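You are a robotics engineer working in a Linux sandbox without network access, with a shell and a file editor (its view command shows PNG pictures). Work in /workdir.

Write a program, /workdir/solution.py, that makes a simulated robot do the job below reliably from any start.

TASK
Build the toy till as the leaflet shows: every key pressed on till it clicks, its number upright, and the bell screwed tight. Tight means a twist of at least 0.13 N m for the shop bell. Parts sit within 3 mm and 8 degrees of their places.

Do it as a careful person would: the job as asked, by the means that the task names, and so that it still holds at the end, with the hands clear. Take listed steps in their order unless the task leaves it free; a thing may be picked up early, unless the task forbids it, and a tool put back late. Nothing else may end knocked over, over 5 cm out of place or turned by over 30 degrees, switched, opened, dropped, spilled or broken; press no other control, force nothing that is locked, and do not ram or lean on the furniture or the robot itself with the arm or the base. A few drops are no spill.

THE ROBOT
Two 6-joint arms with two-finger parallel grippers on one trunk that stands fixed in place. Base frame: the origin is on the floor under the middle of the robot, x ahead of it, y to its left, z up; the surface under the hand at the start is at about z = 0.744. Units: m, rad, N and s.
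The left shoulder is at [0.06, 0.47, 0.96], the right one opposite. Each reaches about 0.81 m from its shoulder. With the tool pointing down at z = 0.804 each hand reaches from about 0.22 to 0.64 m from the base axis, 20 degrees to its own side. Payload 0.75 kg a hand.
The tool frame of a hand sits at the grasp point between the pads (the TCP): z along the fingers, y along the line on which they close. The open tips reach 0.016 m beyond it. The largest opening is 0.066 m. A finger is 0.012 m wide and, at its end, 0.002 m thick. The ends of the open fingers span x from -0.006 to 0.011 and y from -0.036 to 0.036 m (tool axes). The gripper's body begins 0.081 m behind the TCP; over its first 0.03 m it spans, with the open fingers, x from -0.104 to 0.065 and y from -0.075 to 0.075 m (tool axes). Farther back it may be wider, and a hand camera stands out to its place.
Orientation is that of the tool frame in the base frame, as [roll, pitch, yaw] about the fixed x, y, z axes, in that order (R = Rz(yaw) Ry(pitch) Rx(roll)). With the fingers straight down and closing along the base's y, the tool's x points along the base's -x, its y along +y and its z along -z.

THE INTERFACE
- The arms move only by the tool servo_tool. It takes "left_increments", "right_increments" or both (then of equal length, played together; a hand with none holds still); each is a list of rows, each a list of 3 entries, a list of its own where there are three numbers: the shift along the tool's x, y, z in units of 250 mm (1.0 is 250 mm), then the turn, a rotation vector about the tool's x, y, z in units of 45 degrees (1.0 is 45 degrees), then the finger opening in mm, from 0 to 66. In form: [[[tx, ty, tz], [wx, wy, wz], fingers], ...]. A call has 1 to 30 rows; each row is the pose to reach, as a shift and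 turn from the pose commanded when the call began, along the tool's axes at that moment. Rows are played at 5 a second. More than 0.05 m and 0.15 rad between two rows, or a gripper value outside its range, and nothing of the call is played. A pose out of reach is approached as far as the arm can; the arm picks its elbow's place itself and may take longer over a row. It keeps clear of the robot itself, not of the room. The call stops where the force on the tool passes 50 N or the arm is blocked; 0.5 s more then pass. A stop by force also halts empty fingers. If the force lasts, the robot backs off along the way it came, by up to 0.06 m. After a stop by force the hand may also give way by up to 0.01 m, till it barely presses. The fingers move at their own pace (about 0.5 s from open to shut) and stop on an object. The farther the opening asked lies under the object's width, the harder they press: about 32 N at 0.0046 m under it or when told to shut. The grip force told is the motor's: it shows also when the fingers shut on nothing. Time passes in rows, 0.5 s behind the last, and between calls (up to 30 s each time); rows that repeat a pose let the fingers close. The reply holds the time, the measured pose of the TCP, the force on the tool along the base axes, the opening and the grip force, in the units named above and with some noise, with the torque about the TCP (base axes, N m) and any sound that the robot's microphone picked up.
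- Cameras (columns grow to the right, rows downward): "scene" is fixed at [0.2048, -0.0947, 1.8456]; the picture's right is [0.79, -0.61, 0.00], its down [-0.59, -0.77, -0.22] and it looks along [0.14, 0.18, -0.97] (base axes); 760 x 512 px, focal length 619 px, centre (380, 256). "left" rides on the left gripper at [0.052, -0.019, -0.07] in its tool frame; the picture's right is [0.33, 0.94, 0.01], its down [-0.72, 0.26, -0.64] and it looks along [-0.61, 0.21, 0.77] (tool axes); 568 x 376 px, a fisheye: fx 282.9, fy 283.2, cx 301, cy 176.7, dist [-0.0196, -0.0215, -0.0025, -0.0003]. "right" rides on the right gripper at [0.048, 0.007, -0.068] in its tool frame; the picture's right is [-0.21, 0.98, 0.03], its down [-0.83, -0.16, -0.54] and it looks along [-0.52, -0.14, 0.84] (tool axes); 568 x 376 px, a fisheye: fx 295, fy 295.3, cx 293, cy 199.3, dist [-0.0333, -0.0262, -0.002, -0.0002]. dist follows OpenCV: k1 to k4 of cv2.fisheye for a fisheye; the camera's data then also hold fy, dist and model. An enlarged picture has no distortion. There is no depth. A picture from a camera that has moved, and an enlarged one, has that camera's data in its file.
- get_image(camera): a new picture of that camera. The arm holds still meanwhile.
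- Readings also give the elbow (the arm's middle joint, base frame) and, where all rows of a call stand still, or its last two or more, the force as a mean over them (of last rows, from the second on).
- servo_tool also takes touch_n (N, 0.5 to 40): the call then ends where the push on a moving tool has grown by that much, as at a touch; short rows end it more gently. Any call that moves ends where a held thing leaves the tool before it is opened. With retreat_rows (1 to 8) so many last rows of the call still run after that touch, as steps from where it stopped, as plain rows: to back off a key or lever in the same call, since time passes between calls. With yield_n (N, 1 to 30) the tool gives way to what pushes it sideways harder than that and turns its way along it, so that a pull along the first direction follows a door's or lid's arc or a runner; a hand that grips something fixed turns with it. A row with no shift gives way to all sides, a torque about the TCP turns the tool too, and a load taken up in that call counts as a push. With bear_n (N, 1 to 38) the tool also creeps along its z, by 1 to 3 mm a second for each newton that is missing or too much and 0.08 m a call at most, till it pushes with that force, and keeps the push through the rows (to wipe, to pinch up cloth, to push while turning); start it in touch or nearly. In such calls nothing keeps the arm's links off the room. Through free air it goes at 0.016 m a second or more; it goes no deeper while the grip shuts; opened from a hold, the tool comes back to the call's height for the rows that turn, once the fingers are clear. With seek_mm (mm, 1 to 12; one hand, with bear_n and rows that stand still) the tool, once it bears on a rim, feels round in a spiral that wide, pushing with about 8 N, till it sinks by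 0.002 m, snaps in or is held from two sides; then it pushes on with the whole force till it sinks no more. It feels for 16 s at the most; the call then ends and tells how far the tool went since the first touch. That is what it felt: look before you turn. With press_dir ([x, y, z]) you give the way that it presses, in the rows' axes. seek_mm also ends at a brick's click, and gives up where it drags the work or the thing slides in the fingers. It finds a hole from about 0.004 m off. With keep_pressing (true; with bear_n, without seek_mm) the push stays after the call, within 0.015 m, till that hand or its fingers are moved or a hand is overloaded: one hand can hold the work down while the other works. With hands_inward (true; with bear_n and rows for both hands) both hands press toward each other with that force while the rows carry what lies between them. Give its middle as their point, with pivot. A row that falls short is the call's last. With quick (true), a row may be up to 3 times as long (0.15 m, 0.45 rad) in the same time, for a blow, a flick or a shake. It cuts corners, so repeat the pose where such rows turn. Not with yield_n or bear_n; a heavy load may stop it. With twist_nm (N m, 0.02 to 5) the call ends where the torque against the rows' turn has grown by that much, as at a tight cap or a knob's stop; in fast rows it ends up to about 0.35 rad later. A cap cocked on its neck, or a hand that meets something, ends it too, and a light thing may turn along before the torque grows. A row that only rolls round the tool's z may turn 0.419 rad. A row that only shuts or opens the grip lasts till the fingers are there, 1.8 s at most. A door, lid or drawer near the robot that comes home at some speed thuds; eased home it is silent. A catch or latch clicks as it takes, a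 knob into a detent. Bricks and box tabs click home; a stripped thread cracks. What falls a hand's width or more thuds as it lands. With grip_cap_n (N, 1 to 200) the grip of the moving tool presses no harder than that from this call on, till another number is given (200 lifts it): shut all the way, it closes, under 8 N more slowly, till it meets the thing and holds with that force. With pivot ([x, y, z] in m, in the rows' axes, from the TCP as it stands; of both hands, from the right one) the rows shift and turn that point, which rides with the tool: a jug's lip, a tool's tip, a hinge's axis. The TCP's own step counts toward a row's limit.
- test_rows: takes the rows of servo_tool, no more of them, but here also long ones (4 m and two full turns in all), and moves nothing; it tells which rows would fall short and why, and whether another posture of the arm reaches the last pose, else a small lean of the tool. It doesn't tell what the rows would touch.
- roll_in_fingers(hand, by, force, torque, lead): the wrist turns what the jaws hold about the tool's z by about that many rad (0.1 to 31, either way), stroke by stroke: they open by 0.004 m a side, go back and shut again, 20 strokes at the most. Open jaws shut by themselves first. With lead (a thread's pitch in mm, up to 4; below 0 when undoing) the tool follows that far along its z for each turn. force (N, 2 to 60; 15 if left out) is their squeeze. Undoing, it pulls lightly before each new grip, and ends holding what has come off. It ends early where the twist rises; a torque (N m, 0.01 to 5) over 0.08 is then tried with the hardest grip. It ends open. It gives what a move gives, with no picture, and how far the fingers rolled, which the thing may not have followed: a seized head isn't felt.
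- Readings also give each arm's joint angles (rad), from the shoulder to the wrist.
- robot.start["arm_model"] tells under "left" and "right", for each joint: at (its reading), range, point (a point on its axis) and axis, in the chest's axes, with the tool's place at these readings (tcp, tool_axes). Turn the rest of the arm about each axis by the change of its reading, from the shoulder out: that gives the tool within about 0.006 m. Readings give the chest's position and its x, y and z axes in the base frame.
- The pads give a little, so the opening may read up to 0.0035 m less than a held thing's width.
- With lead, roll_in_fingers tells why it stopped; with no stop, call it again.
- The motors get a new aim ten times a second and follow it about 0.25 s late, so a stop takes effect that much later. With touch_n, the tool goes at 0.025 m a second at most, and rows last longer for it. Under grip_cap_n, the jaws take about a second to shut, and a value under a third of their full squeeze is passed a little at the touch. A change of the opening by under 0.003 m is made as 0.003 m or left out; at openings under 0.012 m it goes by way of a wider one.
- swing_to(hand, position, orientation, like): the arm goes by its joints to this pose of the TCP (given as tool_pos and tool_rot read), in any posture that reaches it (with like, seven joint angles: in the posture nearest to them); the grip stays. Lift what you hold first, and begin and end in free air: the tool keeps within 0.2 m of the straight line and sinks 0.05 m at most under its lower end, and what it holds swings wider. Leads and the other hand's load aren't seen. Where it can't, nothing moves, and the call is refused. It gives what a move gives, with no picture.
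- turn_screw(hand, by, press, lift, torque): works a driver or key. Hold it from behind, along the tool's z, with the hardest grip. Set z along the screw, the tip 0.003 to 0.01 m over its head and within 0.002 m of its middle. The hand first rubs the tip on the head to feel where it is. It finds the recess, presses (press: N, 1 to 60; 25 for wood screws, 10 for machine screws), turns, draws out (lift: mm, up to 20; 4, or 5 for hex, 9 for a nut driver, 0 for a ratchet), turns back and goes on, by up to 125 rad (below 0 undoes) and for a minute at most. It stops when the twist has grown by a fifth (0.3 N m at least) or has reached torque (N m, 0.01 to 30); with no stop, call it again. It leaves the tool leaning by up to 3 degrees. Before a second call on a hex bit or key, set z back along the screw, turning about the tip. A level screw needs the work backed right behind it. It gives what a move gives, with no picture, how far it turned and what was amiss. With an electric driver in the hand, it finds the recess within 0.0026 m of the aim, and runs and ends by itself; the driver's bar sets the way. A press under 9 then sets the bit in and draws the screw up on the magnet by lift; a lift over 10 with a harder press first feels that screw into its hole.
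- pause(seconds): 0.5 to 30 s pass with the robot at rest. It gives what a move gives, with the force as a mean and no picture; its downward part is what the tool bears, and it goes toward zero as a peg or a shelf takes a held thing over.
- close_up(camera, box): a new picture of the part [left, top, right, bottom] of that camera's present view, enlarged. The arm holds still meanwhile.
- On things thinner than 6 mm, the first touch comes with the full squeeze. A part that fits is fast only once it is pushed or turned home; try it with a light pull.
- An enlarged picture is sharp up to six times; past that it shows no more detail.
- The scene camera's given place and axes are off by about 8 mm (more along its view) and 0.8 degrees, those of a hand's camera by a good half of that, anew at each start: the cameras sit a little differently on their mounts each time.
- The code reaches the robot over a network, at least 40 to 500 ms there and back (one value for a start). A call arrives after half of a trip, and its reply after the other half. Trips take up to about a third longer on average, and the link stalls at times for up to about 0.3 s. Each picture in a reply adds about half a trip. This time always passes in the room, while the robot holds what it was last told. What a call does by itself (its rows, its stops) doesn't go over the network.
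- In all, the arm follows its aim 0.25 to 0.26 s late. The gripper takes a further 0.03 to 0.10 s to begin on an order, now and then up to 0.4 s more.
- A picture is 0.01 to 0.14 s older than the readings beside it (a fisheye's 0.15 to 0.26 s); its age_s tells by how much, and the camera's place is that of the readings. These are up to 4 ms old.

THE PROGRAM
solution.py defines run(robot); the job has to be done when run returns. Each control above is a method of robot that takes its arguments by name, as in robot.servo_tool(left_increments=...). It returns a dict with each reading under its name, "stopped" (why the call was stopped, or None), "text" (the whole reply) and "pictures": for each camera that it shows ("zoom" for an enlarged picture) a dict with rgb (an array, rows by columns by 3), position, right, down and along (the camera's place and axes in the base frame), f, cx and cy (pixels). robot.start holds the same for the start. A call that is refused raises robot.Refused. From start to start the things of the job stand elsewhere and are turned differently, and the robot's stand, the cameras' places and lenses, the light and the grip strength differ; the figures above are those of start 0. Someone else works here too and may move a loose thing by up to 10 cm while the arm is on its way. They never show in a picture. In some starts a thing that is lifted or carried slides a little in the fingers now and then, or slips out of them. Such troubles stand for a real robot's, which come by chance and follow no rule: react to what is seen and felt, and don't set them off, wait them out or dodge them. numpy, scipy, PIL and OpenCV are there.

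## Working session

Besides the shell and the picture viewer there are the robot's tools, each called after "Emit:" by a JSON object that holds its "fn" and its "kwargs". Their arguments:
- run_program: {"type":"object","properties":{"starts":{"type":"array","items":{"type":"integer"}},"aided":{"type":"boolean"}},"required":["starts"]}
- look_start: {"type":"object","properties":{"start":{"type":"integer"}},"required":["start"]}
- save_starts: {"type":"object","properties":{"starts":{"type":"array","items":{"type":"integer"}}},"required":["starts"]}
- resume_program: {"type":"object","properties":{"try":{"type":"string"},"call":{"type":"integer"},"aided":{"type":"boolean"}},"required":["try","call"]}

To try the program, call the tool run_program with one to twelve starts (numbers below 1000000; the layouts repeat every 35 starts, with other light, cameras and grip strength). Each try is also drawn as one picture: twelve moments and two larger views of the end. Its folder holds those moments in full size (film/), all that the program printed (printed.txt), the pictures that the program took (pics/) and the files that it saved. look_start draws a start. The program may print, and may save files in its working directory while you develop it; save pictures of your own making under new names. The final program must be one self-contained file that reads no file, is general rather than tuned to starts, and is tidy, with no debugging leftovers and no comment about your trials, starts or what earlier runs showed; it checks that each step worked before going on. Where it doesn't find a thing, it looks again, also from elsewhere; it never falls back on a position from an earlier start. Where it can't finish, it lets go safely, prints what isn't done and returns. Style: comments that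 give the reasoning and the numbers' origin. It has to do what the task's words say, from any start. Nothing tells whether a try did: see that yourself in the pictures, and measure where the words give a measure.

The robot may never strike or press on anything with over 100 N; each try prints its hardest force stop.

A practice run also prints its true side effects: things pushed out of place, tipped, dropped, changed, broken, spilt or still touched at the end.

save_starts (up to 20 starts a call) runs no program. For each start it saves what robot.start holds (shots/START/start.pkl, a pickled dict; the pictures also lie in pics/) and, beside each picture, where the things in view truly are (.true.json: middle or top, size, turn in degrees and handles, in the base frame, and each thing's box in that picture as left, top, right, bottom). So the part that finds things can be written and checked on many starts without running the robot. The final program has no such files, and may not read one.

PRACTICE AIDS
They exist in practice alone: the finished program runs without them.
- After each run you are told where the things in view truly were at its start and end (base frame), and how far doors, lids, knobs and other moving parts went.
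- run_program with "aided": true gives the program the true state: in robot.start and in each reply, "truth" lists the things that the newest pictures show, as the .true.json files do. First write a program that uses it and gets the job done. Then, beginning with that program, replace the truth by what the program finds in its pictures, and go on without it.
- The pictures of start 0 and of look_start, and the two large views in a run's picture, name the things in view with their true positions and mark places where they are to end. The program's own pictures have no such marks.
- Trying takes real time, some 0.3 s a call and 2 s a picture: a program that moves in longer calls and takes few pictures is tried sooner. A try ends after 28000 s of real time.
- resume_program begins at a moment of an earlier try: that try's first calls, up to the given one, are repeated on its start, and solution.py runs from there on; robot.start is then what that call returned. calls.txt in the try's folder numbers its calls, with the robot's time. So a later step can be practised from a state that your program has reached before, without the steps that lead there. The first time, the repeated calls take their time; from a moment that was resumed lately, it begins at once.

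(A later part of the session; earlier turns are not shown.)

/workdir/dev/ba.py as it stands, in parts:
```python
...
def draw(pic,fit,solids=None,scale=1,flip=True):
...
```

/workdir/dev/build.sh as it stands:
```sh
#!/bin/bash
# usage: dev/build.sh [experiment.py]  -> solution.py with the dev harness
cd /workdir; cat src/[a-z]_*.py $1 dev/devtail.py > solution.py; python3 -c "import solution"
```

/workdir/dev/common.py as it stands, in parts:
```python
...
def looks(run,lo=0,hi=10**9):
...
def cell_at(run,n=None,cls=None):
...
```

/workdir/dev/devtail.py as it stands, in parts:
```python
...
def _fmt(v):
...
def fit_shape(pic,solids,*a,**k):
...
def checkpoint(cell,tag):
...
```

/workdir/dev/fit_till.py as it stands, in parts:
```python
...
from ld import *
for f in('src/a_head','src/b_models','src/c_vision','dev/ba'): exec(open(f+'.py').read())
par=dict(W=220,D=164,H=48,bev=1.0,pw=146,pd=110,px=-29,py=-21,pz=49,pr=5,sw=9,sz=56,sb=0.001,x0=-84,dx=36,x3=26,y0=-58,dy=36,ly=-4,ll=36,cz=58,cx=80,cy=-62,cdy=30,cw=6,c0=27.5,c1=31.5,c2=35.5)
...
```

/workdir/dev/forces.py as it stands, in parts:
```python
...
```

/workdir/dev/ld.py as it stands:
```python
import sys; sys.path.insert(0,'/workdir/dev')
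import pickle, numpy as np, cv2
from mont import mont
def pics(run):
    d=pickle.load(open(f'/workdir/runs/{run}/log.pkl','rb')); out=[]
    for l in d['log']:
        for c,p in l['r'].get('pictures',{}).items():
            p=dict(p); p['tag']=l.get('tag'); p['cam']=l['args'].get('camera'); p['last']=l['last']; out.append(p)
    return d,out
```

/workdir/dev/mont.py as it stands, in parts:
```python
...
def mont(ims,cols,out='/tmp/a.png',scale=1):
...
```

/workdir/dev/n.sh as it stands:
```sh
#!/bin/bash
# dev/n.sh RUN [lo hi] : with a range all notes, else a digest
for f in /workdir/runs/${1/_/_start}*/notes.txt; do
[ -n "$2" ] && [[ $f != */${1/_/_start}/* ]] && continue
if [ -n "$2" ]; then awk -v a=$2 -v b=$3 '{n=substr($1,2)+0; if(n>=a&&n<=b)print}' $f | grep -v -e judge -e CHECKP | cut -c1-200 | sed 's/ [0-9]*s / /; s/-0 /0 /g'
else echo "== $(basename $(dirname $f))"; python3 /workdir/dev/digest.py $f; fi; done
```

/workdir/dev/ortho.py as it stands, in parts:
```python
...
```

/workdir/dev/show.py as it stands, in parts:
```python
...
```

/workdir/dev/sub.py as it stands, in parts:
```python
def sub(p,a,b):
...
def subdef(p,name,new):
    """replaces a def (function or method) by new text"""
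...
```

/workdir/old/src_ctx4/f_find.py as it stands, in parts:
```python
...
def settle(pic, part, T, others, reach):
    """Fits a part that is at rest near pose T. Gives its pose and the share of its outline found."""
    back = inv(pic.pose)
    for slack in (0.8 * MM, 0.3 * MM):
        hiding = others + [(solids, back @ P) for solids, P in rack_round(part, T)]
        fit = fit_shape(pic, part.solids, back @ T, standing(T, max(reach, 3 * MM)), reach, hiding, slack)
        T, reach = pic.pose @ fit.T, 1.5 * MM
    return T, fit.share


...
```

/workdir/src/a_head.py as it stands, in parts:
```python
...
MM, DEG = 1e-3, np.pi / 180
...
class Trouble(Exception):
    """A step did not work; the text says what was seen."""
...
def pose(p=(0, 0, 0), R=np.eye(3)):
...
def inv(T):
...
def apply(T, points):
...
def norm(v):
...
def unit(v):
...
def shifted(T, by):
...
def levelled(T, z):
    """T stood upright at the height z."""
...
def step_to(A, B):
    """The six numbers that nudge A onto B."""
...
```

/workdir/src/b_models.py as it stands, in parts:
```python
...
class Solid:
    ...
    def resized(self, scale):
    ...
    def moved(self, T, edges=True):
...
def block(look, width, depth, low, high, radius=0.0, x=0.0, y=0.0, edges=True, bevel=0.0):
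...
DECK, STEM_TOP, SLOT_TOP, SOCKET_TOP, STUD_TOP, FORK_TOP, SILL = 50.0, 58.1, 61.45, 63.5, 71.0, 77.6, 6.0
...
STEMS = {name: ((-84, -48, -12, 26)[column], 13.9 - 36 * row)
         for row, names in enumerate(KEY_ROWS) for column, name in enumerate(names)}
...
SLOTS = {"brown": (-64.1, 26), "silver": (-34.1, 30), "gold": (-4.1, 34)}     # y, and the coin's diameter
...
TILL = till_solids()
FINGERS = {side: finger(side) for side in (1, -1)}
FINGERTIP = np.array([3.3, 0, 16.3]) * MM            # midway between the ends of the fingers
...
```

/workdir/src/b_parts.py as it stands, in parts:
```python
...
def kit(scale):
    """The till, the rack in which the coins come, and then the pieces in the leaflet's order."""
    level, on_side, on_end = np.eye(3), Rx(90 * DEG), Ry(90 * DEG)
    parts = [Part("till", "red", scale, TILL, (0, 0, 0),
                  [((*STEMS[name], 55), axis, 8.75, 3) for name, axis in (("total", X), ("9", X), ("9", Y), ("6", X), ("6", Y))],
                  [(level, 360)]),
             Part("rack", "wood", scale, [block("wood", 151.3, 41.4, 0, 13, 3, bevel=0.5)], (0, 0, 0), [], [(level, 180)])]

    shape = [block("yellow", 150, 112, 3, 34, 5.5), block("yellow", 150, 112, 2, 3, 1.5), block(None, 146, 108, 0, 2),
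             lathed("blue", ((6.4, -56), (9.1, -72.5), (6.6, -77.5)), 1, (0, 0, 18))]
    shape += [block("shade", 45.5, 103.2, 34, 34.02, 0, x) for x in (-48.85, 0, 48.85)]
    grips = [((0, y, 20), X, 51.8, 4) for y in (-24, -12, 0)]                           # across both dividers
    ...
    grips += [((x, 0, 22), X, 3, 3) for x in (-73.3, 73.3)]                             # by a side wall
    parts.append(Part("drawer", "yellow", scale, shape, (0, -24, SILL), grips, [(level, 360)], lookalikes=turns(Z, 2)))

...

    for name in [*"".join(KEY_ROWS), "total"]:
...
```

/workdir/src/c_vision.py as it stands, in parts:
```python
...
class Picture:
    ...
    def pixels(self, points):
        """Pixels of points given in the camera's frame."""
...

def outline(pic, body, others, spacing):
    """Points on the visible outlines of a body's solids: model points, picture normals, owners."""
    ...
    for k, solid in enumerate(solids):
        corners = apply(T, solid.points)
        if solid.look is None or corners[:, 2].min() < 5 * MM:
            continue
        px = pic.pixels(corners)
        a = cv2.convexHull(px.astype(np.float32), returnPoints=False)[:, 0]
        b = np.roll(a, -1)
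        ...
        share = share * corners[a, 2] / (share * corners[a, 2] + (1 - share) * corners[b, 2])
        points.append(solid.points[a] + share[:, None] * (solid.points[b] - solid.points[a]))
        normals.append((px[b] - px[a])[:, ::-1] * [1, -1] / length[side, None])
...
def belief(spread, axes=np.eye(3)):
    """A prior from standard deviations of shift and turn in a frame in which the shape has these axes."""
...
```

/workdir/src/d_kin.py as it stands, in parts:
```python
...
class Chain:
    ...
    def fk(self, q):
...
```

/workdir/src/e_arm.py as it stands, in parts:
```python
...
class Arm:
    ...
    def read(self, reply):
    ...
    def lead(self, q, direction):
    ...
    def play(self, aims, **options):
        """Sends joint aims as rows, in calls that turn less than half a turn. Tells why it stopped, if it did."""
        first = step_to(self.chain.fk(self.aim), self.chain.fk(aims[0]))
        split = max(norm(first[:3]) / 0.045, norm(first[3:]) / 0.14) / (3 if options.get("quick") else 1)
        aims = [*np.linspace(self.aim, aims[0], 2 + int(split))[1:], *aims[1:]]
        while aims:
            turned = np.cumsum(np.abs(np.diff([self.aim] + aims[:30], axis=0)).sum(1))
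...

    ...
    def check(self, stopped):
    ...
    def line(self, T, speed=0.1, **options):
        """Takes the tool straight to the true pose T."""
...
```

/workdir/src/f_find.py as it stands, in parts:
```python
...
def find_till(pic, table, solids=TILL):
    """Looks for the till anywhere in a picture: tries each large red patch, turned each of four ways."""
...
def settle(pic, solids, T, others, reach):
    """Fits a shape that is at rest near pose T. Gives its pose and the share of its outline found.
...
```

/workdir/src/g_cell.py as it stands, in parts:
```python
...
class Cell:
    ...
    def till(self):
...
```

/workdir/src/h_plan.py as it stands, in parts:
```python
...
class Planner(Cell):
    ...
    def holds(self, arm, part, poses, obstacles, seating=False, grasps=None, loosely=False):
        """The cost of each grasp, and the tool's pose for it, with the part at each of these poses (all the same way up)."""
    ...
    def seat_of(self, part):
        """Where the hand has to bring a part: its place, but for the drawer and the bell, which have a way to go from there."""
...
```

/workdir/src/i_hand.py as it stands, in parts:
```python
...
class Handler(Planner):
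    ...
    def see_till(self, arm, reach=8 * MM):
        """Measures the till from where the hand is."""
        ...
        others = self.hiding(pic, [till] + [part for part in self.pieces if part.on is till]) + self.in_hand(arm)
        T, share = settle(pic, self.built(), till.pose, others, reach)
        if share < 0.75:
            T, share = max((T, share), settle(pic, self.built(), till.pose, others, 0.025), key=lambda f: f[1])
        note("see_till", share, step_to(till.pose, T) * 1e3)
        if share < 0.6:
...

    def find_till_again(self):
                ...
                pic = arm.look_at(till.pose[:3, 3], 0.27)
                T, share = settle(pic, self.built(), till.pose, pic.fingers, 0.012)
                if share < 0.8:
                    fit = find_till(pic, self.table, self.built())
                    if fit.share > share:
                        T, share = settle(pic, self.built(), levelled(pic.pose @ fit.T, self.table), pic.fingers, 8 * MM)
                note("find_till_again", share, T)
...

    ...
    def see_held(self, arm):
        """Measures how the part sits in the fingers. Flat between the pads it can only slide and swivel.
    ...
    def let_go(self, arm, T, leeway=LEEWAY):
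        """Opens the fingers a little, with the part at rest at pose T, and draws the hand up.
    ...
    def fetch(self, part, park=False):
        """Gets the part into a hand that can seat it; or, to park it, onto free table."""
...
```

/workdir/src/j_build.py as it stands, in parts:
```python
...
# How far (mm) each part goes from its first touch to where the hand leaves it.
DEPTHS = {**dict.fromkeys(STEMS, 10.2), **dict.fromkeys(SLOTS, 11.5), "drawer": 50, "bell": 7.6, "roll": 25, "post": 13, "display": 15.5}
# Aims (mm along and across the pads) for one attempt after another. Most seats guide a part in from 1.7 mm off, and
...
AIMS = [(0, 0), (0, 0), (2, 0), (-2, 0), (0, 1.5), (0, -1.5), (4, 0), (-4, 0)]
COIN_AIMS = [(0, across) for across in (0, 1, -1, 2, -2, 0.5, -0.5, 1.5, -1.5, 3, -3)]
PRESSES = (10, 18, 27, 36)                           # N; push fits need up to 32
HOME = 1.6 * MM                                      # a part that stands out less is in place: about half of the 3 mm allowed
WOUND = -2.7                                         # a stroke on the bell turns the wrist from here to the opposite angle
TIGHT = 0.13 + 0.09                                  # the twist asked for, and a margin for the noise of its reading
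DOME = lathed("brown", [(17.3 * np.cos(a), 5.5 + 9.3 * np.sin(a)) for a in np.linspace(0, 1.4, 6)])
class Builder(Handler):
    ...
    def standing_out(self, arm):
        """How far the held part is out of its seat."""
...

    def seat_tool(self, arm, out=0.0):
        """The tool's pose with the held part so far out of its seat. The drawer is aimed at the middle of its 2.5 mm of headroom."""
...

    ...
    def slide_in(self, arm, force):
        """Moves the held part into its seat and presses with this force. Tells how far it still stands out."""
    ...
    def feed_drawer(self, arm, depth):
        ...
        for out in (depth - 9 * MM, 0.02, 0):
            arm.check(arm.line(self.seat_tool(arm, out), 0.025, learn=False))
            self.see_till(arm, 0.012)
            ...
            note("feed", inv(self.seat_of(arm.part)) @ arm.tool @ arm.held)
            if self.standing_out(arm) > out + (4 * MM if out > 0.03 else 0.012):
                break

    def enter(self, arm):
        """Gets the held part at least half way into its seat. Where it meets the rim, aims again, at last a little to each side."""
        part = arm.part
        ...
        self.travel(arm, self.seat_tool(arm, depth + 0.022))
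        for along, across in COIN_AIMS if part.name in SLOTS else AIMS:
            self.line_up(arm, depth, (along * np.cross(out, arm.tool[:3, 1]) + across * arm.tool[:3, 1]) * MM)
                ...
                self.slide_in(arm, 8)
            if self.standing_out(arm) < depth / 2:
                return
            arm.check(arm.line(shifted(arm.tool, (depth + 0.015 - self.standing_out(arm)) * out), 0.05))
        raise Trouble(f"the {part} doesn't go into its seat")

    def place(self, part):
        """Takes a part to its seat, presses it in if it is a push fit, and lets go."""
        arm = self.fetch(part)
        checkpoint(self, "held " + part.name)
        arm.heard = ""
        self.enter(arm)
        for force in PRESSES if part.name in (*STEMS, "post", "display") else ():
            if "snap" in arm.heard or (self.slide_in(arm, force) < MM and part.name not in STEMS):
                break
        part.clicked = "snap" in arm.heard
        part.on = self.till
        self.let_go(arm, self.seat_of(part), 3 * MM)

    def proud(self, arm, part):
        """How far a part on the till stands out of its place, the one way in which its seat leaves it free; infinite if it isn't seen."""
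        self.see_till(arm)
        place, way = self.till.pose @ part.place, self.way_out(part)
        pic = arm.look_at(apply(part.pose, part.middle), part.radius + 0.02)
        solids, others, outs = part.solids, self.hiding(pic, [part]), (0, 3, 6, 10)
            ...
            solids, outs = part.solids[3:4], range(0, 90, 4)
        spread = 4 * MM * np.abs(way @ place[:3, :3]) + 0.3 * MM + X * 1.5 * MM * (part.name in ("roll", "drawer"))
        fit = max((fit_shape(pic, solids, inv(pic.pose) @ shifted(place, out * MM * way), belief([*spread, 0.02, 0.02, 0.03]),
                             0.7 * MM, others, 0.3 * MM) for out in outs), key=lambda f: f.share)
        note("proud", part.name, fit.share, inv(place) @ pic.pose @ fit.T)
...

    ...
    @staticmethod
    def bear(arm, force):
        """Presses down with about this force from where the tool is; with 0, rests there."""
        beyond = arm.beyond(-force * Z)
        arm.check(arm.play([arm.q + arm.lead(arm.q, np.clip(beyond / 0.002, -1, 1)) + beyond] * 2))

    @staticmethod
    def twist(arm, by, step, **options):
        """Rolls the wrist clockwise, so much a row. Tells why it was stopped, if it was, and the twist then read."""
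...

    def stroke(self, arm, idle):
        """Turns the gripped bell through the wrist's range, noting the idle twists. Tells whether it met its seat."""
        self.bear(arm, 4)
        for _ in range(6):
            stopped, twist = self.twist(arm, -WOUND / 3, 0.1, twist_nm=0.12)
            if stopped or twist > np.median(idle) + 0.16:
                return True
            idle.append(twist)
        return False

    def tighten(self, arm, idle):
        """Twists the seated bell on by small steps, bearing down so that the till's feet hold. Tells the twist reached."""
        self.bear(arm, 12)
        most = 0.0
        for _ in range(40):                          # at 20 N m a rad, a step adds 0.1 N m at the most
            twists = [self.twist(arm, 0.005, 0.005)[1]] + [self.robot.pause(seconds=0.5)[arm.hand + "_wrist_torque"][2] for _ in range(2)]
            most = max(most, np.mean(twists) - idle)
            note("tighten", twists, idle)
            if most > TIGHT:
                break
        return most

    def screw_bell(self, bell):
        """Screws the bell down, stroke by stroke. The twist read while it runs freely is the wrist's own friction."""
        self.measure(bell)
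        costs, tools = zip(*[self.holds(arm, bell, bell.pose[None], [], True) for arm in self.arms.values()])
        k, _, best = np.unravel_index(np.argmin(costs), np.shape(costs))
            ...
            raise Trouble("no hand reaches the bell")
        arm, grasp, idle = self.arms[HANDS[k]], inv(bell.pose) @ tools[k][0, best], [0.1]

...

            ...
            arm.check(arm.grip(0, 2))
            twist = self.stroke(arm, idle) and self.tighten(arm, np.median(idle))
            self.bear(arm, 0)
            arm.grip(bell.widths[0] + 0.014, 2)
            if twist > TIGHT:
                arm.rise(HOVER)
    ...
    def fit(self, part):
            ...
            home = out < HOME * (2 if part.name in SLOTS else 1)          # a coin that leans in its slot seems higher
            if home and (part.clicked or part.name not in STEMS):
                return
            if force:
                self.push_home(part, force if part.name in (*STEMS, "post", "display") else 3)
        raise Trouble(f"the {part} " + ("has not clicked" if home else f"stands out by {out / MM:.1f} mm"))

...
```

```bash
cd /workdir && dev/n.sh 030_36 1036 1075 | cut -c1-130 | grep -v "see_till\|steer"; dev/n.sh 030_67 1000 1090 | cut -c1-130 | grep -v "steer"; dev/n.sh 030_60 985 1022 | cut -c1-130 | grep -v "see_till\|steer"
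```

```text
#1039 see_held 0 1 20.9 [0.22 -0.29 -0.66 0.54 0.15 -2.4]
#1046 slide_in 0 2 <-0.3 0.1 1.4 y-0.1 t0.2>
#1047   REPLY servo_tool [heard: snap]
#1047 slide_in 0 10 <0.1 -0.1 0.3 y-0.1 t0.1>
#1053 proud 0 0.86 <-0.1 -0.7 4.7 y0.7 t4.3>
#1053 poke left 1.7 <3.3 0.0 24.0 y180.0 t180.0>
#1063 proud 0 0.9 <-0.1 -0.5 3.8 y1.3 t3.5>
#1063 poke left 1.6 <-3.3 0.0 24.0 y-0.0 t180.0>
#1074 proud 0 1 <0.0 0.0 -0.9 y-0.6 t0.7>
#1074 plan total left 0.31 1.5 <467.9 524.0 757.6 y180.0 t165.0> None
#1000 see_held post 0.96 21.5 [0.27 -0.36 -0.07 -11.6 -6.7 -6.1]
#1004 see_till 0.73 [-0.66 1.2 -0.22 -4.5 4.9 -1.1]
#1005 see_held post 0.96 21.5 [0.14 0.04 -0.02 -1.1 -1.5 1.1]
#1007 see_till 0.74 [-0.28 -0.16 -0.46 2 4.7 -0.72]
#1012 slide_in post 2 <-1.6 -3.4 12.5 y90.1 t1.2>
#1014 see_till 0.73 [0.38 -0.08 0.25 -2.5 -4.8 0.41]
#1015 see_held post 0.94 21.5 [0.04 0.04 -0.07 1.6 -0.34 -1.2]
#1017 see_till 0.73 [-0.17 0.17 0.02 5.5 7.2 -1.1]
#1022 slide_in post 2 <-1.5 -3.7 11.9 y90.2 t1.2>
#1024 see_till 0.74 [0.25 -0.39 0.14 -5.7 -7.1 0.9]
#1025 see_held post 0.94 21.5 [0.05 0.04 -0.01 2.1 -0.28 1.2]
#1027 see_till 0.75 [-0.12 0.19 0.04 3.8 3.6 0.01]
#1031 slide_in post 2 <-1.0 -3.8 12.0 y90.1 t1.1>
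#1033 see_till 0.74 [0.22 0.22 -0.22 -3.1 -3.1 0.76]
#1034 see_held post 0.94 21.5 [0.05 0.05 -0.09 2.2 0.4 0.81]
#1036 see_till 0.73 [-0.44 -0.2 -0.14 2.8 5.4 -0.89]
#1039 slide_in post 2 <-2.5 -2.7 12.2 y90.1 t1.3>
#1041 see_till 0.75 [0.12 -0.06 0.04 -4 -5.5 1.3]
#1042 see_held post 0.95 21.5 [0.01 0.02 -0.04 1 0.61 0.44]
#1044 see_till 0.73 [-0.15 -0.02 -0.22 1.9 4.5 -0.16]
#1046 slide_in post 2 <0.1 0.0 -0.6 y89.7 t0.2>
#1047 slide_in post 10 <-0.1 0.4 -0.4 y90.2 t0.3>
#1052 see_till 0.77 [-0.78 -0.27 -0.67 -1.7 4 -0.65]
#1053 proud post 1 <0.3 0.5 1.1 y0.2 t0.2>
#1053 plan display right 0.13 1.8 <421.1 -361.4 763.5 y165.4 t165.0> None
#1056 see_again display 0.5 [-0.77 -0.51 0 0 0 5.5]
#1059 grip display 23.8 24.9 32.8
#1061 see_held display 0.92 23.8 [-0.56 -0.27 2.4 -8.5 3.7 -3.5]
#1065 see_till 0.84 [1.4 -0.33 -0.02 -4 -11.4 2]
#1066 see_held display 0.98 23.8 [-0.08 0 -0.28 -5.8 0.64 3]
#1068 see_till 0.86 [0.64 -0.01 1.2 3.8 -9.9 0.66]
#1071 slide_in display 2 <-1.3 -1.8 14.2 y0.1 t1.3>
#1073 see_till 0.89 [0.12 0.45 -0.14 -3.2 -0.35 0.24]
#1074 see_held display 0.99 23.8 [0 0.05 0.03 -0.61 -0.48 -1.6]
#1076 see_till 0.86 [-0.17 0 0.57 7.4 1.7 -1.4]
#1077 slide_in display 2 <-2.1 -0.8 13.7 y-0.2 t1.0>
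#1078 slide_in display 8 <-2.4 -1.6 13.5 y0.3 t1.3>
#1080 see_till 0.91 [-0.08 -0.87 0.33 -7.6 -1 1.8]
#1081 see_held display 0.99 23.8 [0.01 0.02 -0.03 0.15 -1.1 -0.55]
#1083 see_till 0.85 [0.06 0.94 -0.35 15.1 3.7 -3.1]
#1085 slide_in display 2 <-0.3 0.4 -0.9 y0.2 t0.2>
#1086 slide_in display 10 <-0.8 -1.3 4.0 y-0.3 t0.4>
#1087 slide_in display 18 <0.2 1.0 -0.7 y0.2 t0.4>
#990 proud drawer 0.79 <0.2 -2.3 0.1 y0.1 t0.5>
#993 proud drawer 0.79 <0.2 -2.3 0.1 y0.1 t0.5>
#993 poke left 1.6 <0.0 -84.6 29.2 y-90.0 t180.0>
#1003 proud drawer 0.81 <0.1 -2.3 -0.2 y-0.1 t1.4>
#1006 proud drawer 0.79 <0.2 -1.8 -0.1 y0.0 t1.0>
#1006 poke left 1.6 <0.0 -84.6 29.2 y-90.0 t180.0>
#1016 proud drawer 0.81 <-0.0 -1.5 0.0 y-0.1 t0.6>
#1019 proud brown 1 <-0.6 -0.2 -0.5 y-0.9 t0.4>
#1022 proud silver 1 <-0.8 -0.4 -0.4 y-0.7 t0.4>
```

```bash
cd /workdir && dev/n.sh 030_67 1000 1090 | cut -c1-130 | grep "steer"; python3 dev/forces.py 030_67 1006 1023;  python3 dev/forces.py 030_67 1082 1090; python3 dev/show.py 030_67 2 1 1007 1005
```

```text
#1011 steer 4 [0.36 -0.38 -0.63]
#1021 steer 4 [0.88 -0.66 1.1]
#1030 steer 3 [-0.5 -0.27 -1.4]
#1038 steer 2 [0.11 -0.69 -0.48]
#1045 steer 1 [-0.63 0.6 -0.32]
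#1058 steer 0 [1 -0.19 1]
#1070 steer 2 [-0.27 -0.76 0.05]
#1076 steer 0 [-0.42 0.74 0.71]
#1084 steer 1 [0.3 -0.15 -0.16]
1006 servo r 1450s <413.5 -7.7 856.3 y174.3 t170.7> cmd [  2.8  -7.4 -33.7] F [2.  2.3 1.6] T [-0.02, 0.08, 0.08] gap 21.5
1008 servo r 1452s <412.0 -8.9 852.4 y174.4 t171.2> cmd [-4.5  3.1 -0.9] F [-2.8 -4.   1.5] T [0.02, 0.03, -0.02] gap 21.5
1009 servo r 1454s <411.8 -8.1 853.0 y174.5 t171.1> cmd [ 3.2  1.2 15.5] F [ 8.4 12.7 -1.2] T [-0.08, -0.03, -0.01] gap 21.5
1010 servo r 1455s <413.3 -8.2 856.3 y174.5 t170.7> cmd [ 2.5  1.5 -2.2] F [-2.9 -3.5 -1.5] T [-0.08, 0.09, -0.03] gap 21.5
1011 servo r 1456s <412.4 -7.9 854.4 y174.7 t170.8> cmd [ -6.7  -3.  -12.9] F [1.8 2.2 2.1] T [0.02, -0.1, 0.02] gap 21.5
1012 servo r 1460s <414.5 -5.4 849.6 y174.2 t169.7> cmd [  3.8  -1.1 -16.6] F [-5.3 -6.  10.1] T [0.04, -0.07, 0.07] gap 21.5
1013 servo r 1462s <413.6 -6.3 864.0 y174.4 t170.0> cmd [ 3.   7.5 49.1] F [-1.2 -0.1 -4.2] T [0.04, -0.11, -0.05] gap 21.5
1016 servo r 1465s <411.0 -10.1 851.4 y174.7 t171.4> cmd [ -3.8 -10.5 -31.2] F [-5.7 -6.4  0.9] T [-0.08, 0.01, -0.05] gap 21.5
1018 servo r 1467s <412.4 -7.1 855.2 y174.4 t170.6> cmd [-1.6  6.3  5.3] F [ -8.1 -12.2  -0.9] T [0.09, -0.02, 0.05] gap 21.5
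1019 servo r 1468s <411.6 -8.2 852.1 y174.1 t171.2> cmd [ 2.1 -4.4  9.1] F [ 7.9  9.9 -1.8] T [-0.06, -0.03, 0.03] gap 21.5
1020 servo r 1469s <411.9 -9.3 853.0 y174.3 t170.9> cmd [-2.   4.   3.4] F [ 1.8  3.1 -2.9] T [0.08, 0.04, -0.05] gap 21.5
1021 servo r 1471s <411.4 -7.5 853.1 y174.4 t170.7> cmd [-0.5  1.2 -4.8] F [ 0.7  1.7 -1.5] T [-0.07, 0.1, 0.03] gap 21.5
1022 servo r 1474s <414.0 -5.0 849.5 y174.3 t169.6> cmd [  2.4  -7.9 -29.1] F [ 2.6  6.2 13.4] T [-0.25, 0.22, 0.06] gap 21.5
1023 servo r 1476s <413.4 -5.1 866.6 y174.6 t169.8> cmd [ 1.2  8.9 49.4] F [-0.5 -1.1 -4.2] T [0.05, -0.09, -0.02] gap 21.5
1082 servo r 1567s <409.7 -8.6 896.1 y-4.9 t170.4> cmd [ -1.3  -8.  -32.6] F [-1.7 -1.8  1.1] T [0.03, -0.1, 0.03] gap 23.8
1084 servo r 1569s <408.5 -6.9 896.9 y-4.3 t170.5> cmd [-2.9  6.7  4.7] F [ -7.7 -12.6  -2. ] T [0.09, 0.01, -0.01] gap 23.8
1085 servo r 1573s <407.2 -7.7 876.8 y-4.7 t170.5> cmd [ -3.9  -3.1 -24.3] F [2.7 2.2 5.5] T [-0.12, 0.12, 0.05] gap 23.8
1086 servo r 1576s <407.8 -6.0 881.8 y-5.2 t170.5> cmd [ 3.7  2.6 13.5] F [-2.1 -3.9 -1.4] T [-0.12, -0.03, -0.02] gap 23.8
1087 servo r 1579s <406.7 -8.2 876.9 y-4.7 t170.6> cmd [-2.8 -2.8 -8.1] F [-4.  -6.2 -0.1] T [0.07, -0.19, 0.04] gap 23.8
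1088 servo r 1581s <406.9 -7.1 877.2 y-4.8 t170.4> cmd [0. 0. 0.] F [5.6 7.  1.8] T [-0.08, 0.08, 0.07] gap 30.7
1089 servo r 1583s <406.4 -7.3 927.0 y-4.0 t170.4> cmd [ 1.9  2.5 65. ] F [-1.3 -2.2 -4. ] T [0.06, -0.07, -0.05] gap 30.7
1090 servo r 1584s <406.0 -6.9 927.1 y-3.8 t170.5> cmd [0. 0. 0.] F [-1.5 -1.6 -5.1] T [0.02, -0.08, -0.06] gap 0.0
```

View /tmp/a.png

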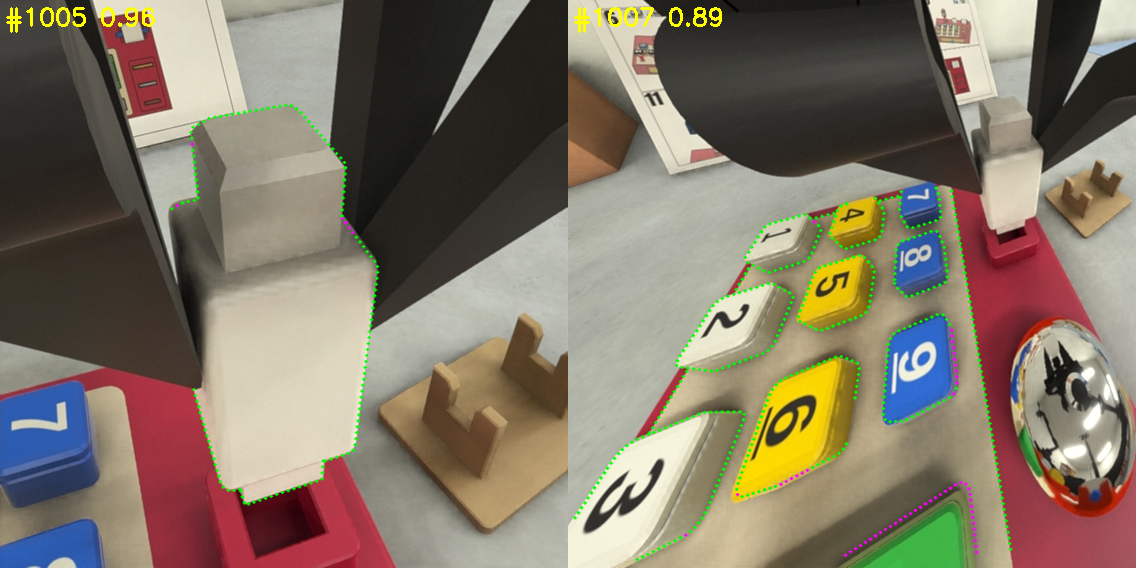

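```bash
cd /workdir && cat > /tmp/t.py <<'E'
import json,glob,numpy as np
from collections import defaultdict
D=defaultdict(list)
for f in glob.glob('/workdir/shots/*/pics/*scene.true.json'):
    T={t['name']:t for t in json.load(open(f))['things']}
    if 'till body' not in T: continue
    s=max(T['till body']['size'])/0.220
    for n,t in T.items(): D['key' if 'number' in n else n].append(np.array(t['size'])/s*1e3)
for k,v in D.items(): print(k,len(v),np.mean(v,0).round(2))
E
python3 /tmp/t.py; cat dev/ba.py | head -40
```

```text
till body 35 [220.   163.93  78.08]
cash insert 35 [150.01 134.03  33.95]
display post 35 [22.11 22.11 66.02]
price display 35 [84.   24.06 39.96]
paper roll 35 [56.02 31.55 31.55]
gold play coin 35 [33.65  4.94 33.65]
silver play coin 35 [29.75  4.94 29.75]
brown play coin 35 [25.89  4.94 25.89]
key 280 [21.13 21.13 14.99]
# bundle adjustment of a parametric model over many fits
from scipy.optimize import nnls
def draw(pic,fit,solids=None,scale=1,flip=True):
    im=pic.rgb.copy()
    if fit.found is not None:
        pts,n,o,f,g=fit.found
        for u,k in zip(pic.pixels(apply(fit.T,pts)),g): cv2.circle(im,(int(round(u[0]*8)),int(round(u[1]*8))),8,(0,255,0) if k else (255,0,255),-1,cv2.LINE_AA,3)
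    if flip: im=np.ascontiguousarray(im[::-1,::-1])
    cv2.putText(im,'%.2f'%fit.share,(5,25),0,0.9,(255,255,0),2)
    return im
def bundle(make,par,free,obs,sig=3.0,slack=0.25e-3):
    """obs: (pic, fit, scale). one Gauss-Newton step with poses eliminated"""
    H=np.eye(len(free))/sig**2; g=np.zeros(len(free)); rs=[]
    for pic,fit,s,*ex in obs:
        S=make(par,*ex); dS=[]
        for k in free:
            p=dict(par); p[k]+=0.01; dS.append([(a.points-b.points)/0.01 for a,b in zip(make(p,*ex),S)])
        pts,n,o,f,good=fit.found
        seen=apply(fit.T,pts); miss=np.sum((f-pic.pixels(seen))*n,1)
        fine=max(slack*pic.f/np.median(seen[:,2]),0.7)
        w=np.exp(-0.5*(miss/(1.5*fine))**2)*good/fine**2/4
        sl=np.c_[n,-np.sum(n*seen[:,:2],1)/seen[:,2]]*pic.f/seen[:,2:]@fit.T[:3,:3]
        J=np.c_[sl,np.cross(pts,sl)]; A=np.zeros((len(pts),len(free)))
        for k in set(o):
            m=o==k; V=S[k].points*s; px=pic.pixels(apply(fit.T,V))
            a=cv2.convexHull(px.astype(np.float32),returnPoints=False)[:,0]; b=np.roll(a,-1)
            e=V[b]-V[a]; t=np.clip(np.einsum('ijk,jk->ij',pts[m][:,None]-V[a],e)/(np.sum(e*e,1)+1e-15),0,1)
            j=norm(pts[m][:,None]-V[a]-t[...,None]*e).argmin(1); t=t[np.arange(len(j)),j][:,None]
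            for c,d in enumerate(dS): A[m,c]=np.sum(sl[m]*(d[k][a[j]]*(1-t)+d[k][b[j]]*t),1)*s
        Hp=np.linalg.inv((J*w[:,None]).T@J+getattr(fit,'prior',np.eye(6)*1e-3)); B=(A*w[:,None]).T@J
        H+=(A*w[:,None]).T@A-B@Hp@B.T; g+=(A*w[:,None]).T@miss-B@Hp@((J*w[:,None]).T@miss+(fit.prior@step_to(fit.T,fit.guess) if hasattr(fit,'prior') else 0)); rs+=list(miss[good])
    d=np.linalg.solve(H,g); sd=np.sqrt(np.diag(np.linalg.inv(H)))
    par=dict(par)
    for k,v in zip(free,d): par[k]+=np.clip(v,-1.5,1.5)
    return par,dict(zip(free,sd)),np.std(rs)
def camT(p): return pose(p['position'],Rotation.from_matrix(np.c_[p['right'],p['down'],p['along']]).as_matrix())
def toolT(r,h): return pose(r[h+'_tool_pos'],Rotation.from_euler('xyz',r[h+'_tool_rot']).as_matrix())
```

```bash
cd /workdir && cat > /tmp/e.py <<'E'
exec(open('/workdir/dev/sub.py').read())
sub('c_vision','''        corners = apply(T, solid.points)
        if solid.look is None or corners[:, 2].min() < 5 * MM:
            continue
        px = pic.pixels(corners)
''','''        model = before_camera(solid.points, T)
        if solid.look is None or len(model) < 4:
            continue
        corners = apply(T, model)
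        px = pic.pixels(corners)
''')
sub('c_vision','points.append(solid.points[a] + share[:, None] * (solid.points[b] - solid.points[a]))','points.append(model[a] + share[:, None] * (model[b] - model[a]))')
sub('c_vision','''def outline(pic''','''def before_camera(points, T):
    """The corners of a convex solid at pose T, cut off 1 cm before the camera."""
    depth = apply(T, points)[:, 2] - 0.01
    front, back = depth > 0, depth <= 0
    share = depth[front, None] / (depth[front, None] - depth[back])
    cuts = points[front, None] + share[..., None] * (points[back] - points[front, None])
    return np.vstack([points[front], cuts.reshape(-1, 3)])


def outline(pic''')
subdef('i_hand','built','''
    def built(self, pic):
        """The solids of the till and of the parts on it, in the till's frame.

        The drawer's front, and any side seen so aslant that it mirrors the table, would give false edges; they are masked.
        """
        camera = (inv(self.till.pose) @ pic.pose)[:3, 3]
        masks = [mask.resized(self.scale) for mask in SIDES
                 if mask is SIDES[0] or 0 < (camera - mask.middle * self.scale)[:2] @ unit(mask.middle[:2]) < 0.4 * camera[2]]
        return self.till.solids + masks + [solid.moved(inv(self.till.pose) @ part.pose, part.name in STEMS)
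                                           for part in self.pieces if part.on is self.till for solid in part.solids]
''')
sub('b_models','''FINGERS = {side''','''SIDES = [block(None, w, d, 0, 44, 0, x, y) for w, d, x, y in ((220, 0.4, 0, -82), (220, 0.4, 0, 82), (0.4, 164, -110, 0), (0.4, 164, 110, 0))]
FINGERS = {side''')
sub('i_hand','''        T, share = settle(pic, self.built(), till.pose, others, reach)
        if share < 0.75:
            T, share = max((T, share), settle(pic, self.built(), till.pose, others, 0.025), key=lambda f: f[1])
''','''        solids, level = self.built(pic), levelled(till.pose, till.pose[2, 3])
        T, share = settle(pic, solids, level, others, max(reach, 3 * MM))
        if share < 0.75:
            T, share = max((T, share), settle(pic, solids, level, others, 0.025), key=lambda f: f[1])
''')
sub('i_hand','max(reach, 3 * MM))\n        if share < 0.75','reach)\n        if share < 0.75')
sub('i_hand','settle(pic, self.built(), till.pose, pic.fingers, 0.012)','settle(pic, self.built(pic), till.pose, pic.fingers, 0.012)')
sub('i_hand','find_till(pic, self.table, self.built())','find_till(pic, self.table, self.built(pic))')
sub('i_hand','settle(pic, self.built(), levelled(pic.pose','settle(pic, self.built(pic), levelled(pic.pose')
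# rows
sub('e_arm','''        first = step_to(self.chain.fk(self.aim), self.chain.fk(aims[0]))
        split = max(norm(first[:3]) / 0.045, norm(first[3:]) / 0.14) / (3 if options.get("quick") else 1)
        aims = [*np.linspace(self.aim, aims[0], 2 + int(split))[1:], *aims[1:]]
''','''        pairs, aims = zip([self.aim, *aims], aims), []
        for a, b in pairs:                           # a row may go 0.05 m and 0.15 rad, a quick one three times as far
            step = step_to(self.chain.fk(a), self.chain.fk(b)) / (3 if options.get("quick") else 1)
            aims += list(np.linspace(a, b, 2 + int(max(norm(step[:3]) / 0.045, norm(step[3:]) / 0.14)))[1:])
''')
# bell
sub('j_build','''TIGHT = 0.13 + 0.09                                  # the twist asked for, and a margin for the noise of its reading''',
'''TIGHT = 0.13                                         # N m, the twist asked for''')
subdef('j_build','bear','''
    def bear(arm, force):
        """Presses down with about this force from where the tool is; with 0, rests there. The wrist keeps its twist."""
        beyond = arm.beyond(-force * Z)
        aim = arm.q + arm.lead(arm.q, np.clip(beyond / 0.002, -1, 1)) + beyond
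        arm.check(arm.play([np.r_[aim[:5], arm.aim[5]]] * 2))
''')
subdef('j_build','stroke','''
    def stroke(self, arm, idle):
        """Turns the gripped bell through the wrist's range, noting the idle twists. Tells whether it met its seat."""
        self.bear(arm, 4)
        for _ in range(6):
            stopped, twist = self.twist(arm, -WOUND / 3, 0.1, twist_nm=0.12)
            if stopped or twist > np.median(idle) + 0.12:
                return True
            idle.append(twist)
        return False
''')
subdef('j_build','tighten','''
    def tighten(self, arm, idle):
        """Twists the seated bell on by small steps, bearing down so that the till's feet hold. Tells the twist reached.

        At 20 N m a rad, a step adds 0.1 N m at the most. A reading is good to 0.04 N m, so the twist is taken
        well past the one asked for; where the pads slip before that, many readings are averaged.
        """
        self.bear(arm, 6)
        twists = [0.0] * 3
        while np.mean(twists[-4:]) < TIGHT + 0.07:
            if len(twists) > 100 or arm.gap < 0.02:
                return np.mean(twists[-20:])
            twists.append(self.twist(arm, 0.005, 0.005)[1] - idle)
            note("tighten", [twists[-1] + idle], idle)
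        return np.mean(twists[-4:])
''')
sub('j_build','''self.holds(arm, bell, bell.pose[None], [], True) for arm''','''self.holds(arm, bell, self.seat_of(bell)[None], [], True) for arm''')
sub('j_build','''inv(bell.pose) @ tools[k][0, best], [0.1]''','''inv(self.seat_of(bell)) @ tools[k][0, best], [0.1]''')
sub('j_build','''twist = self.stroke(arm, idle) and self.tighten(arm, np.median(idle))''','''twist = self.stroke(arm, idle) and arm.gap > 0.02 and self.tighten(arm, np.median(idle))''')
sub('j_build','''            if twist > TIGHT:''','''            if twist > TIGHT + 0.015:''')
# drawer
sub('b_parts','((6.4, -56), (9.1, -72.5), (6.6, -77.5))','((6.4, -56), (9.1, -73), (6.6, -78))')
sub('b_parts','(0, -24, SILL)','(0, -24.7, SILL)')
sub('j_build','"drawer": 50,','"drawer": 49.3,')
sub('j_build','''COIN_AIMS = [''','''DRAWER_AIMS = [(0, 0), (0, 1.5), (0, -1.5), (1.5, 0), (-1.5, 0), (1.5, 2), (-1.5, -2), (1.5, -2), (-1.5, 2)]
COIN_AIMS = [''')
sub('j_build','in COIN_AIMS if part.name in SLOTS else AIMS:','in COIN_AIMS if part.name in SLOTS else DRAWER_AIMS if part.name == "drawer" else AIMS:')
sub('j_build','''arm.line(self.seat_tool(arm, out), 0.025, learn=False))''','''arm.line(self.seat_tool(arm, out), 0.01 if out > 0.03 else 0.025, learn=False))''')
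sub('j_build','out + (4 * MM if out > 0.03 else 0.012)','out + (5.5 * MM if out > 0.03 else 0.012)')
subdef('j_build','place','''
    def place(self, part):
        """Takes a part to its seat, presses it in if it is a push fit, and lets go."""
        arm = self.fetch(part)
        checkpoint(self, "held " + part.name)
        arm.heard = ""
        self.enter(arm)
        for force in PRESSES if part.name in PUSH_FITS else ():
            if "snap" in arm.heard or (self.slide_in(arm, force) < MM and part.name not in STEMS):
                break
        part.clicked = "snap" in arm.heard
        if part.name in STEMS and not part.clicked:  # it may have slid up in the fingers instead of down its stem
            self.see_held(arm)
            if not self.entered(arm):
                raise Trouble(f"the {part} is not on its stem")
        part.on = self.till
        self.let_go(arm, self.seat_of(part), 3 * MM)
''')
sub('j_build','''    def seat_tool(self''','''    def entered(self, arm):
        """Whether the held part is far enough in to stay: half way; or, as the roll's forks are open, all but 5 mm."""
        return self.standing_out(arm) < (5 if arm.part.name == "roll" else DEPTHS[arm.part.name] / 2) * MM * self.scale

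    def seat_tool(self''')
sub('j_build','''            if self.standing_out(arm) < depth / 2:
                return
''','''            if self.entered(arm):
                return
''')
sub('j_build','Gets the held part at least half way into its seat.','Gets the held part into its seat.')
sub('j_build','''PRESSES = (10''','''PUSH_FITS = (*STEMS, "post", "display")
PRESSES = (10''')
sub('j_build','force if part.name in (*STEMS, "post", "display") else 3','force if part.name in PUSH_FITS else 3')
sub('j_build','''        spread = 4 * MM * np.abs(way @ place[:3, :3]) + 0.3 * MM + X * 1.5 * MM * (part.name in ("roll", "drawer"))
        fit = max((fit_shape(pic, solids, inv(pic.pose) @ shifted(place, out * MM * way), belief([*spread, 0.02, 0.02, 0.03]),
''','''        play = 0.2 if part.name in STEMS else 1      # a key has next to none on its stem
        spread = 4 * MM * np.abs(way @ place[:3, :3]) + 0.3 * MM * play + X * 1.5 * MM * (part.name in ("roll", "drawer"))
        fit = max((fit_shape(pic, solids, inv(pic.pose) @ shifted(place, out * MM * way), belief([*spread, *[0.02 * play] * 3]),
''')
sub('j_build','''            if home and (part.clicked or part.name not in STEMS):
                return
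''','''            if home and (part.clicked or part.name not in STEMS):
                part.pose = self.till.pose @ part.place if part.name in PUSH_FITS else part.pose
                return
''')
E
python3 /tmp/e.py; dev/build.sh; cat > /tmp/t.py <<'E'
exec(open('/workdir/dev/common.py').read())
R=[];P=[]
def note(*a): global last; last=a
for run in sorted(glob.glob('/workdir/runs/030_*')):
    r=run.split('/')[-1]; txt=open(run+'/notes.txt').read().split('\n')
    for i,l in enumerate(txt):
        if 'CHECKPOINT held' in l and 'see_till' in txt[i+1]:
            n=int(l.split()[0][1:]); m=int(txt[i+1].split()[0][1:]); c=cell_at(r,n); arm=c.arms[c.busy]; p=looks(r,m,m)[0]
            for q in c.pieces:
                if q.on is c.till and q.name in PUSH_FITS: q.pose=c.till.pose@q.place
            arm.look=lambda pts:p; t=time.process_time(); c.see_till(arm)
            R.append([float(txt[i+1].split()[3]),last[1],np.arccos(c.till.pose[2,2])*1e3,time.process_time()-t])
            if R[-1][1]<0.8 or R[-1][2]>12: print(r,m,arm.part.name,['%.2f'%v for v in R[-1]])
            part=arm.part; j=next((k for k in range(i,len(txt)) if ' proud '+part.name in txt[k]),None)
            if j and not any('TROUBLE' in x for x in txt[i:j]):
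                L=looks(r,int(txt[j-1].split()[0][1:]),int(txt[j].split()[0][1:])); arm.look=lambda pts:L.pop(0); arm.part=None; part.on=c.till; part.pose=c.seat_of(part)
                try: out=c.proud(arm,part)
                except Trouble: continue
                if part.name in STEMS: P.append([out*1e3,last[2]])
                if part.name not in('drawer','bell') and (abs(out)>1.2*MM or last[2]<0.8): print(r,txt[j][:40],'new %.1f %.2f'%(out*1e3,last[2]))
R=np.array(R); np.set_printoptions(precision=3); print(len(R),R.mean(0),R.min(0),R.max(0)); P=np.array(P); P=P[np.isfinite(P[:,0])]; print(P.mean(0),P.std(0))
E
OMP_NUM_THREADS=1 python3 /tmp/t.py
```

```text
030_start36 #812 1057s proud 8 1 <0.7 -0.1 -1.0 y-1. new 0.4 0.78
030_start36 #916 1201s proud 5 0.9 <0.3 0.0 -0.3 y0. new inf 0.61
030_start36 #1053 1386s proud 0 0.86 <-0.1 -0.7 4.7  new inf 0.63
030_start36 #1103 1463s proud total 0.92 <-0.8 0.4 - new inf 0.50
030_start36 #1149 1528s proud silver 1 <-0.5 -0.2 -1 new -1.4 1.00
030_start36 #1203 1604s proud roll 0.51 <-1.1 -1.1 1 new inf 0.50
030_start60 #668 953s proud 5 0.76 <-0.0 0.1 0.0 y-0 new 0.1 0.76
030_start60 #878 1267s proud silver 1 <-0.6 -0.2 -1. new -1.3 1.00
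030_start60 #903 1303s proud gold 0.99 <0.6 0.3 2.0  new 4.3 0.95
030_start63 #632 1000s proud 9 0.91 <-0.2 0.1 -0.5 y new -0.2 0.78
030_start63 #702 1114s proud 6 0.93 <-0.1 -0.2 -0.3  new -0.1 0.79
030_start63 #823 1307s proud total 0.87 <-0.6 0.6 -1 new inf 0.51
030_start63 #894 1425s proud gold 1 <-0.4 0.3 -2.3 y new -1.9 1.00
030_start64 406 drawer ['0.74', '0.74', '10.80', '0.10']
030_start64 #785 1144s proud 1 0.37 <-0.2 -0.3 15.3  new inf 0.36
030_start65 #822 1082s proud silver 1 <-0.4 -0.5 -1. new -1.6 1.00
030_start65 #847 1115s proud gold 1 <0.3 0.0 1.9 y-1 new 1.8 1.00
030_start66 #611 894s proud 4 0.74 <0.0 -0.0 0.2 y0. new 0.4 0.74
030_start66 #790 1182s proud total 0.8 <-0.1 -0.0 -0 new -0.5 0.79
030_start66 #874 1315s proud silver 1 <0.3 0.1 1.4 y new 1.4 1.00
030_start66 #898 1351s proud gold 0.97 <-0.4 -0.0 -2 new -3.0 0.97
030_start66 #919 1383s proud roll 1 <0.4 -0.1 1.1 y- new 1.3 1.00
030_start66 928 post ['0.79', '0.79', '2.19', '0.15']
030_start67 #915 1309s proud brown 1 <-0.0 -0.0 -1.9 new -1.9 1.00
030_start67 #938 1343s proud silver 1 <-0.0 -0.1 -2. new -2.1 1.00
030_start67 1004 post ['0.73', '0.72', '11.00', '0.26']
030_start67 1065 display ['0.84', '0.87', '19.27', '0.11']
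030_start67 #1093 1585s proud display 0.96 <0.2 -0.1 new 1.3 0.97
136 [0.887 0.909 4.419 0.103] [0.62  0.719 0.363 0.046] [ 0.98   1.    19.266  0.261]
[-0.     0.922] [0.307 0.077]
```

```bash
cd /workdir && cat > /tmp/e.py <<'E'
exec(open('/workdir/dev/sub.py').read())
sub('j_build','''        play = 0.2 if part.name in STEMS else 1      # a key has next to none on its stem
        spread = 4 * MM * np.abs(way @ place[:3, :3]) + 0.3 * MM * play + X''','''        tilt = 0.003 if part.name in STEMS else 0.02
        spread = 4 * MM * np.abs(way @ place[:3, :3]) + 0.3 * MM + X''')
sub('j_build','belief([*spread, *[0.02 * play] * 3])','belief([*spread, tilt, tilt, 0.03])')
E
python3 /tmp/e.py; cat > /tmp/t2.py <<'E'
exec(open('/workdir/dev/common.py').read())
out=[]
for r,m in (('030_start67',1004),('030_start67',1065),('030_start66',928),('030_start36',1184)):
    n=max(k for k in (int(f.split('/')[-1][:-4]) for f in glob.glob(f'/workdir/runs/{r}/cp/*')) if k<m)
    c=cell_at(r,n); arm=c.arms[c.busy]; p=looks(r,m,m)[0]
    for q in c.pieces:
        if q.on is c.till and q.name in PUSH_FITS: q.pose=c.till.pose@q.place
    _f=fit_shape
    def fit_shape(*a):
        global F; F=_f(*a); return F
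    arm.look=lambda pts:p; c.see_till(arm); fit_shape=_f; out.append(draw(p,F)); print(_fmt(c.till.pose),c.scale)
mont(out,2,scale=1.2)
E
OMP_NUM_THREADS=1 python3 /tmp/t2.py
```

```text
<359.8 64.8 731.5 y179.5 t0.6> 1.0370111500072479
<359.8 65.8 729.8 y179.7 t1.1> 1.0370111500072479
<378.6 -25.7 738.0 y-167.1 t0.1> 1.0485485430290973
<426.4 -18.9 736.1 y-166.5 t0.3> 1.031262506186234
```

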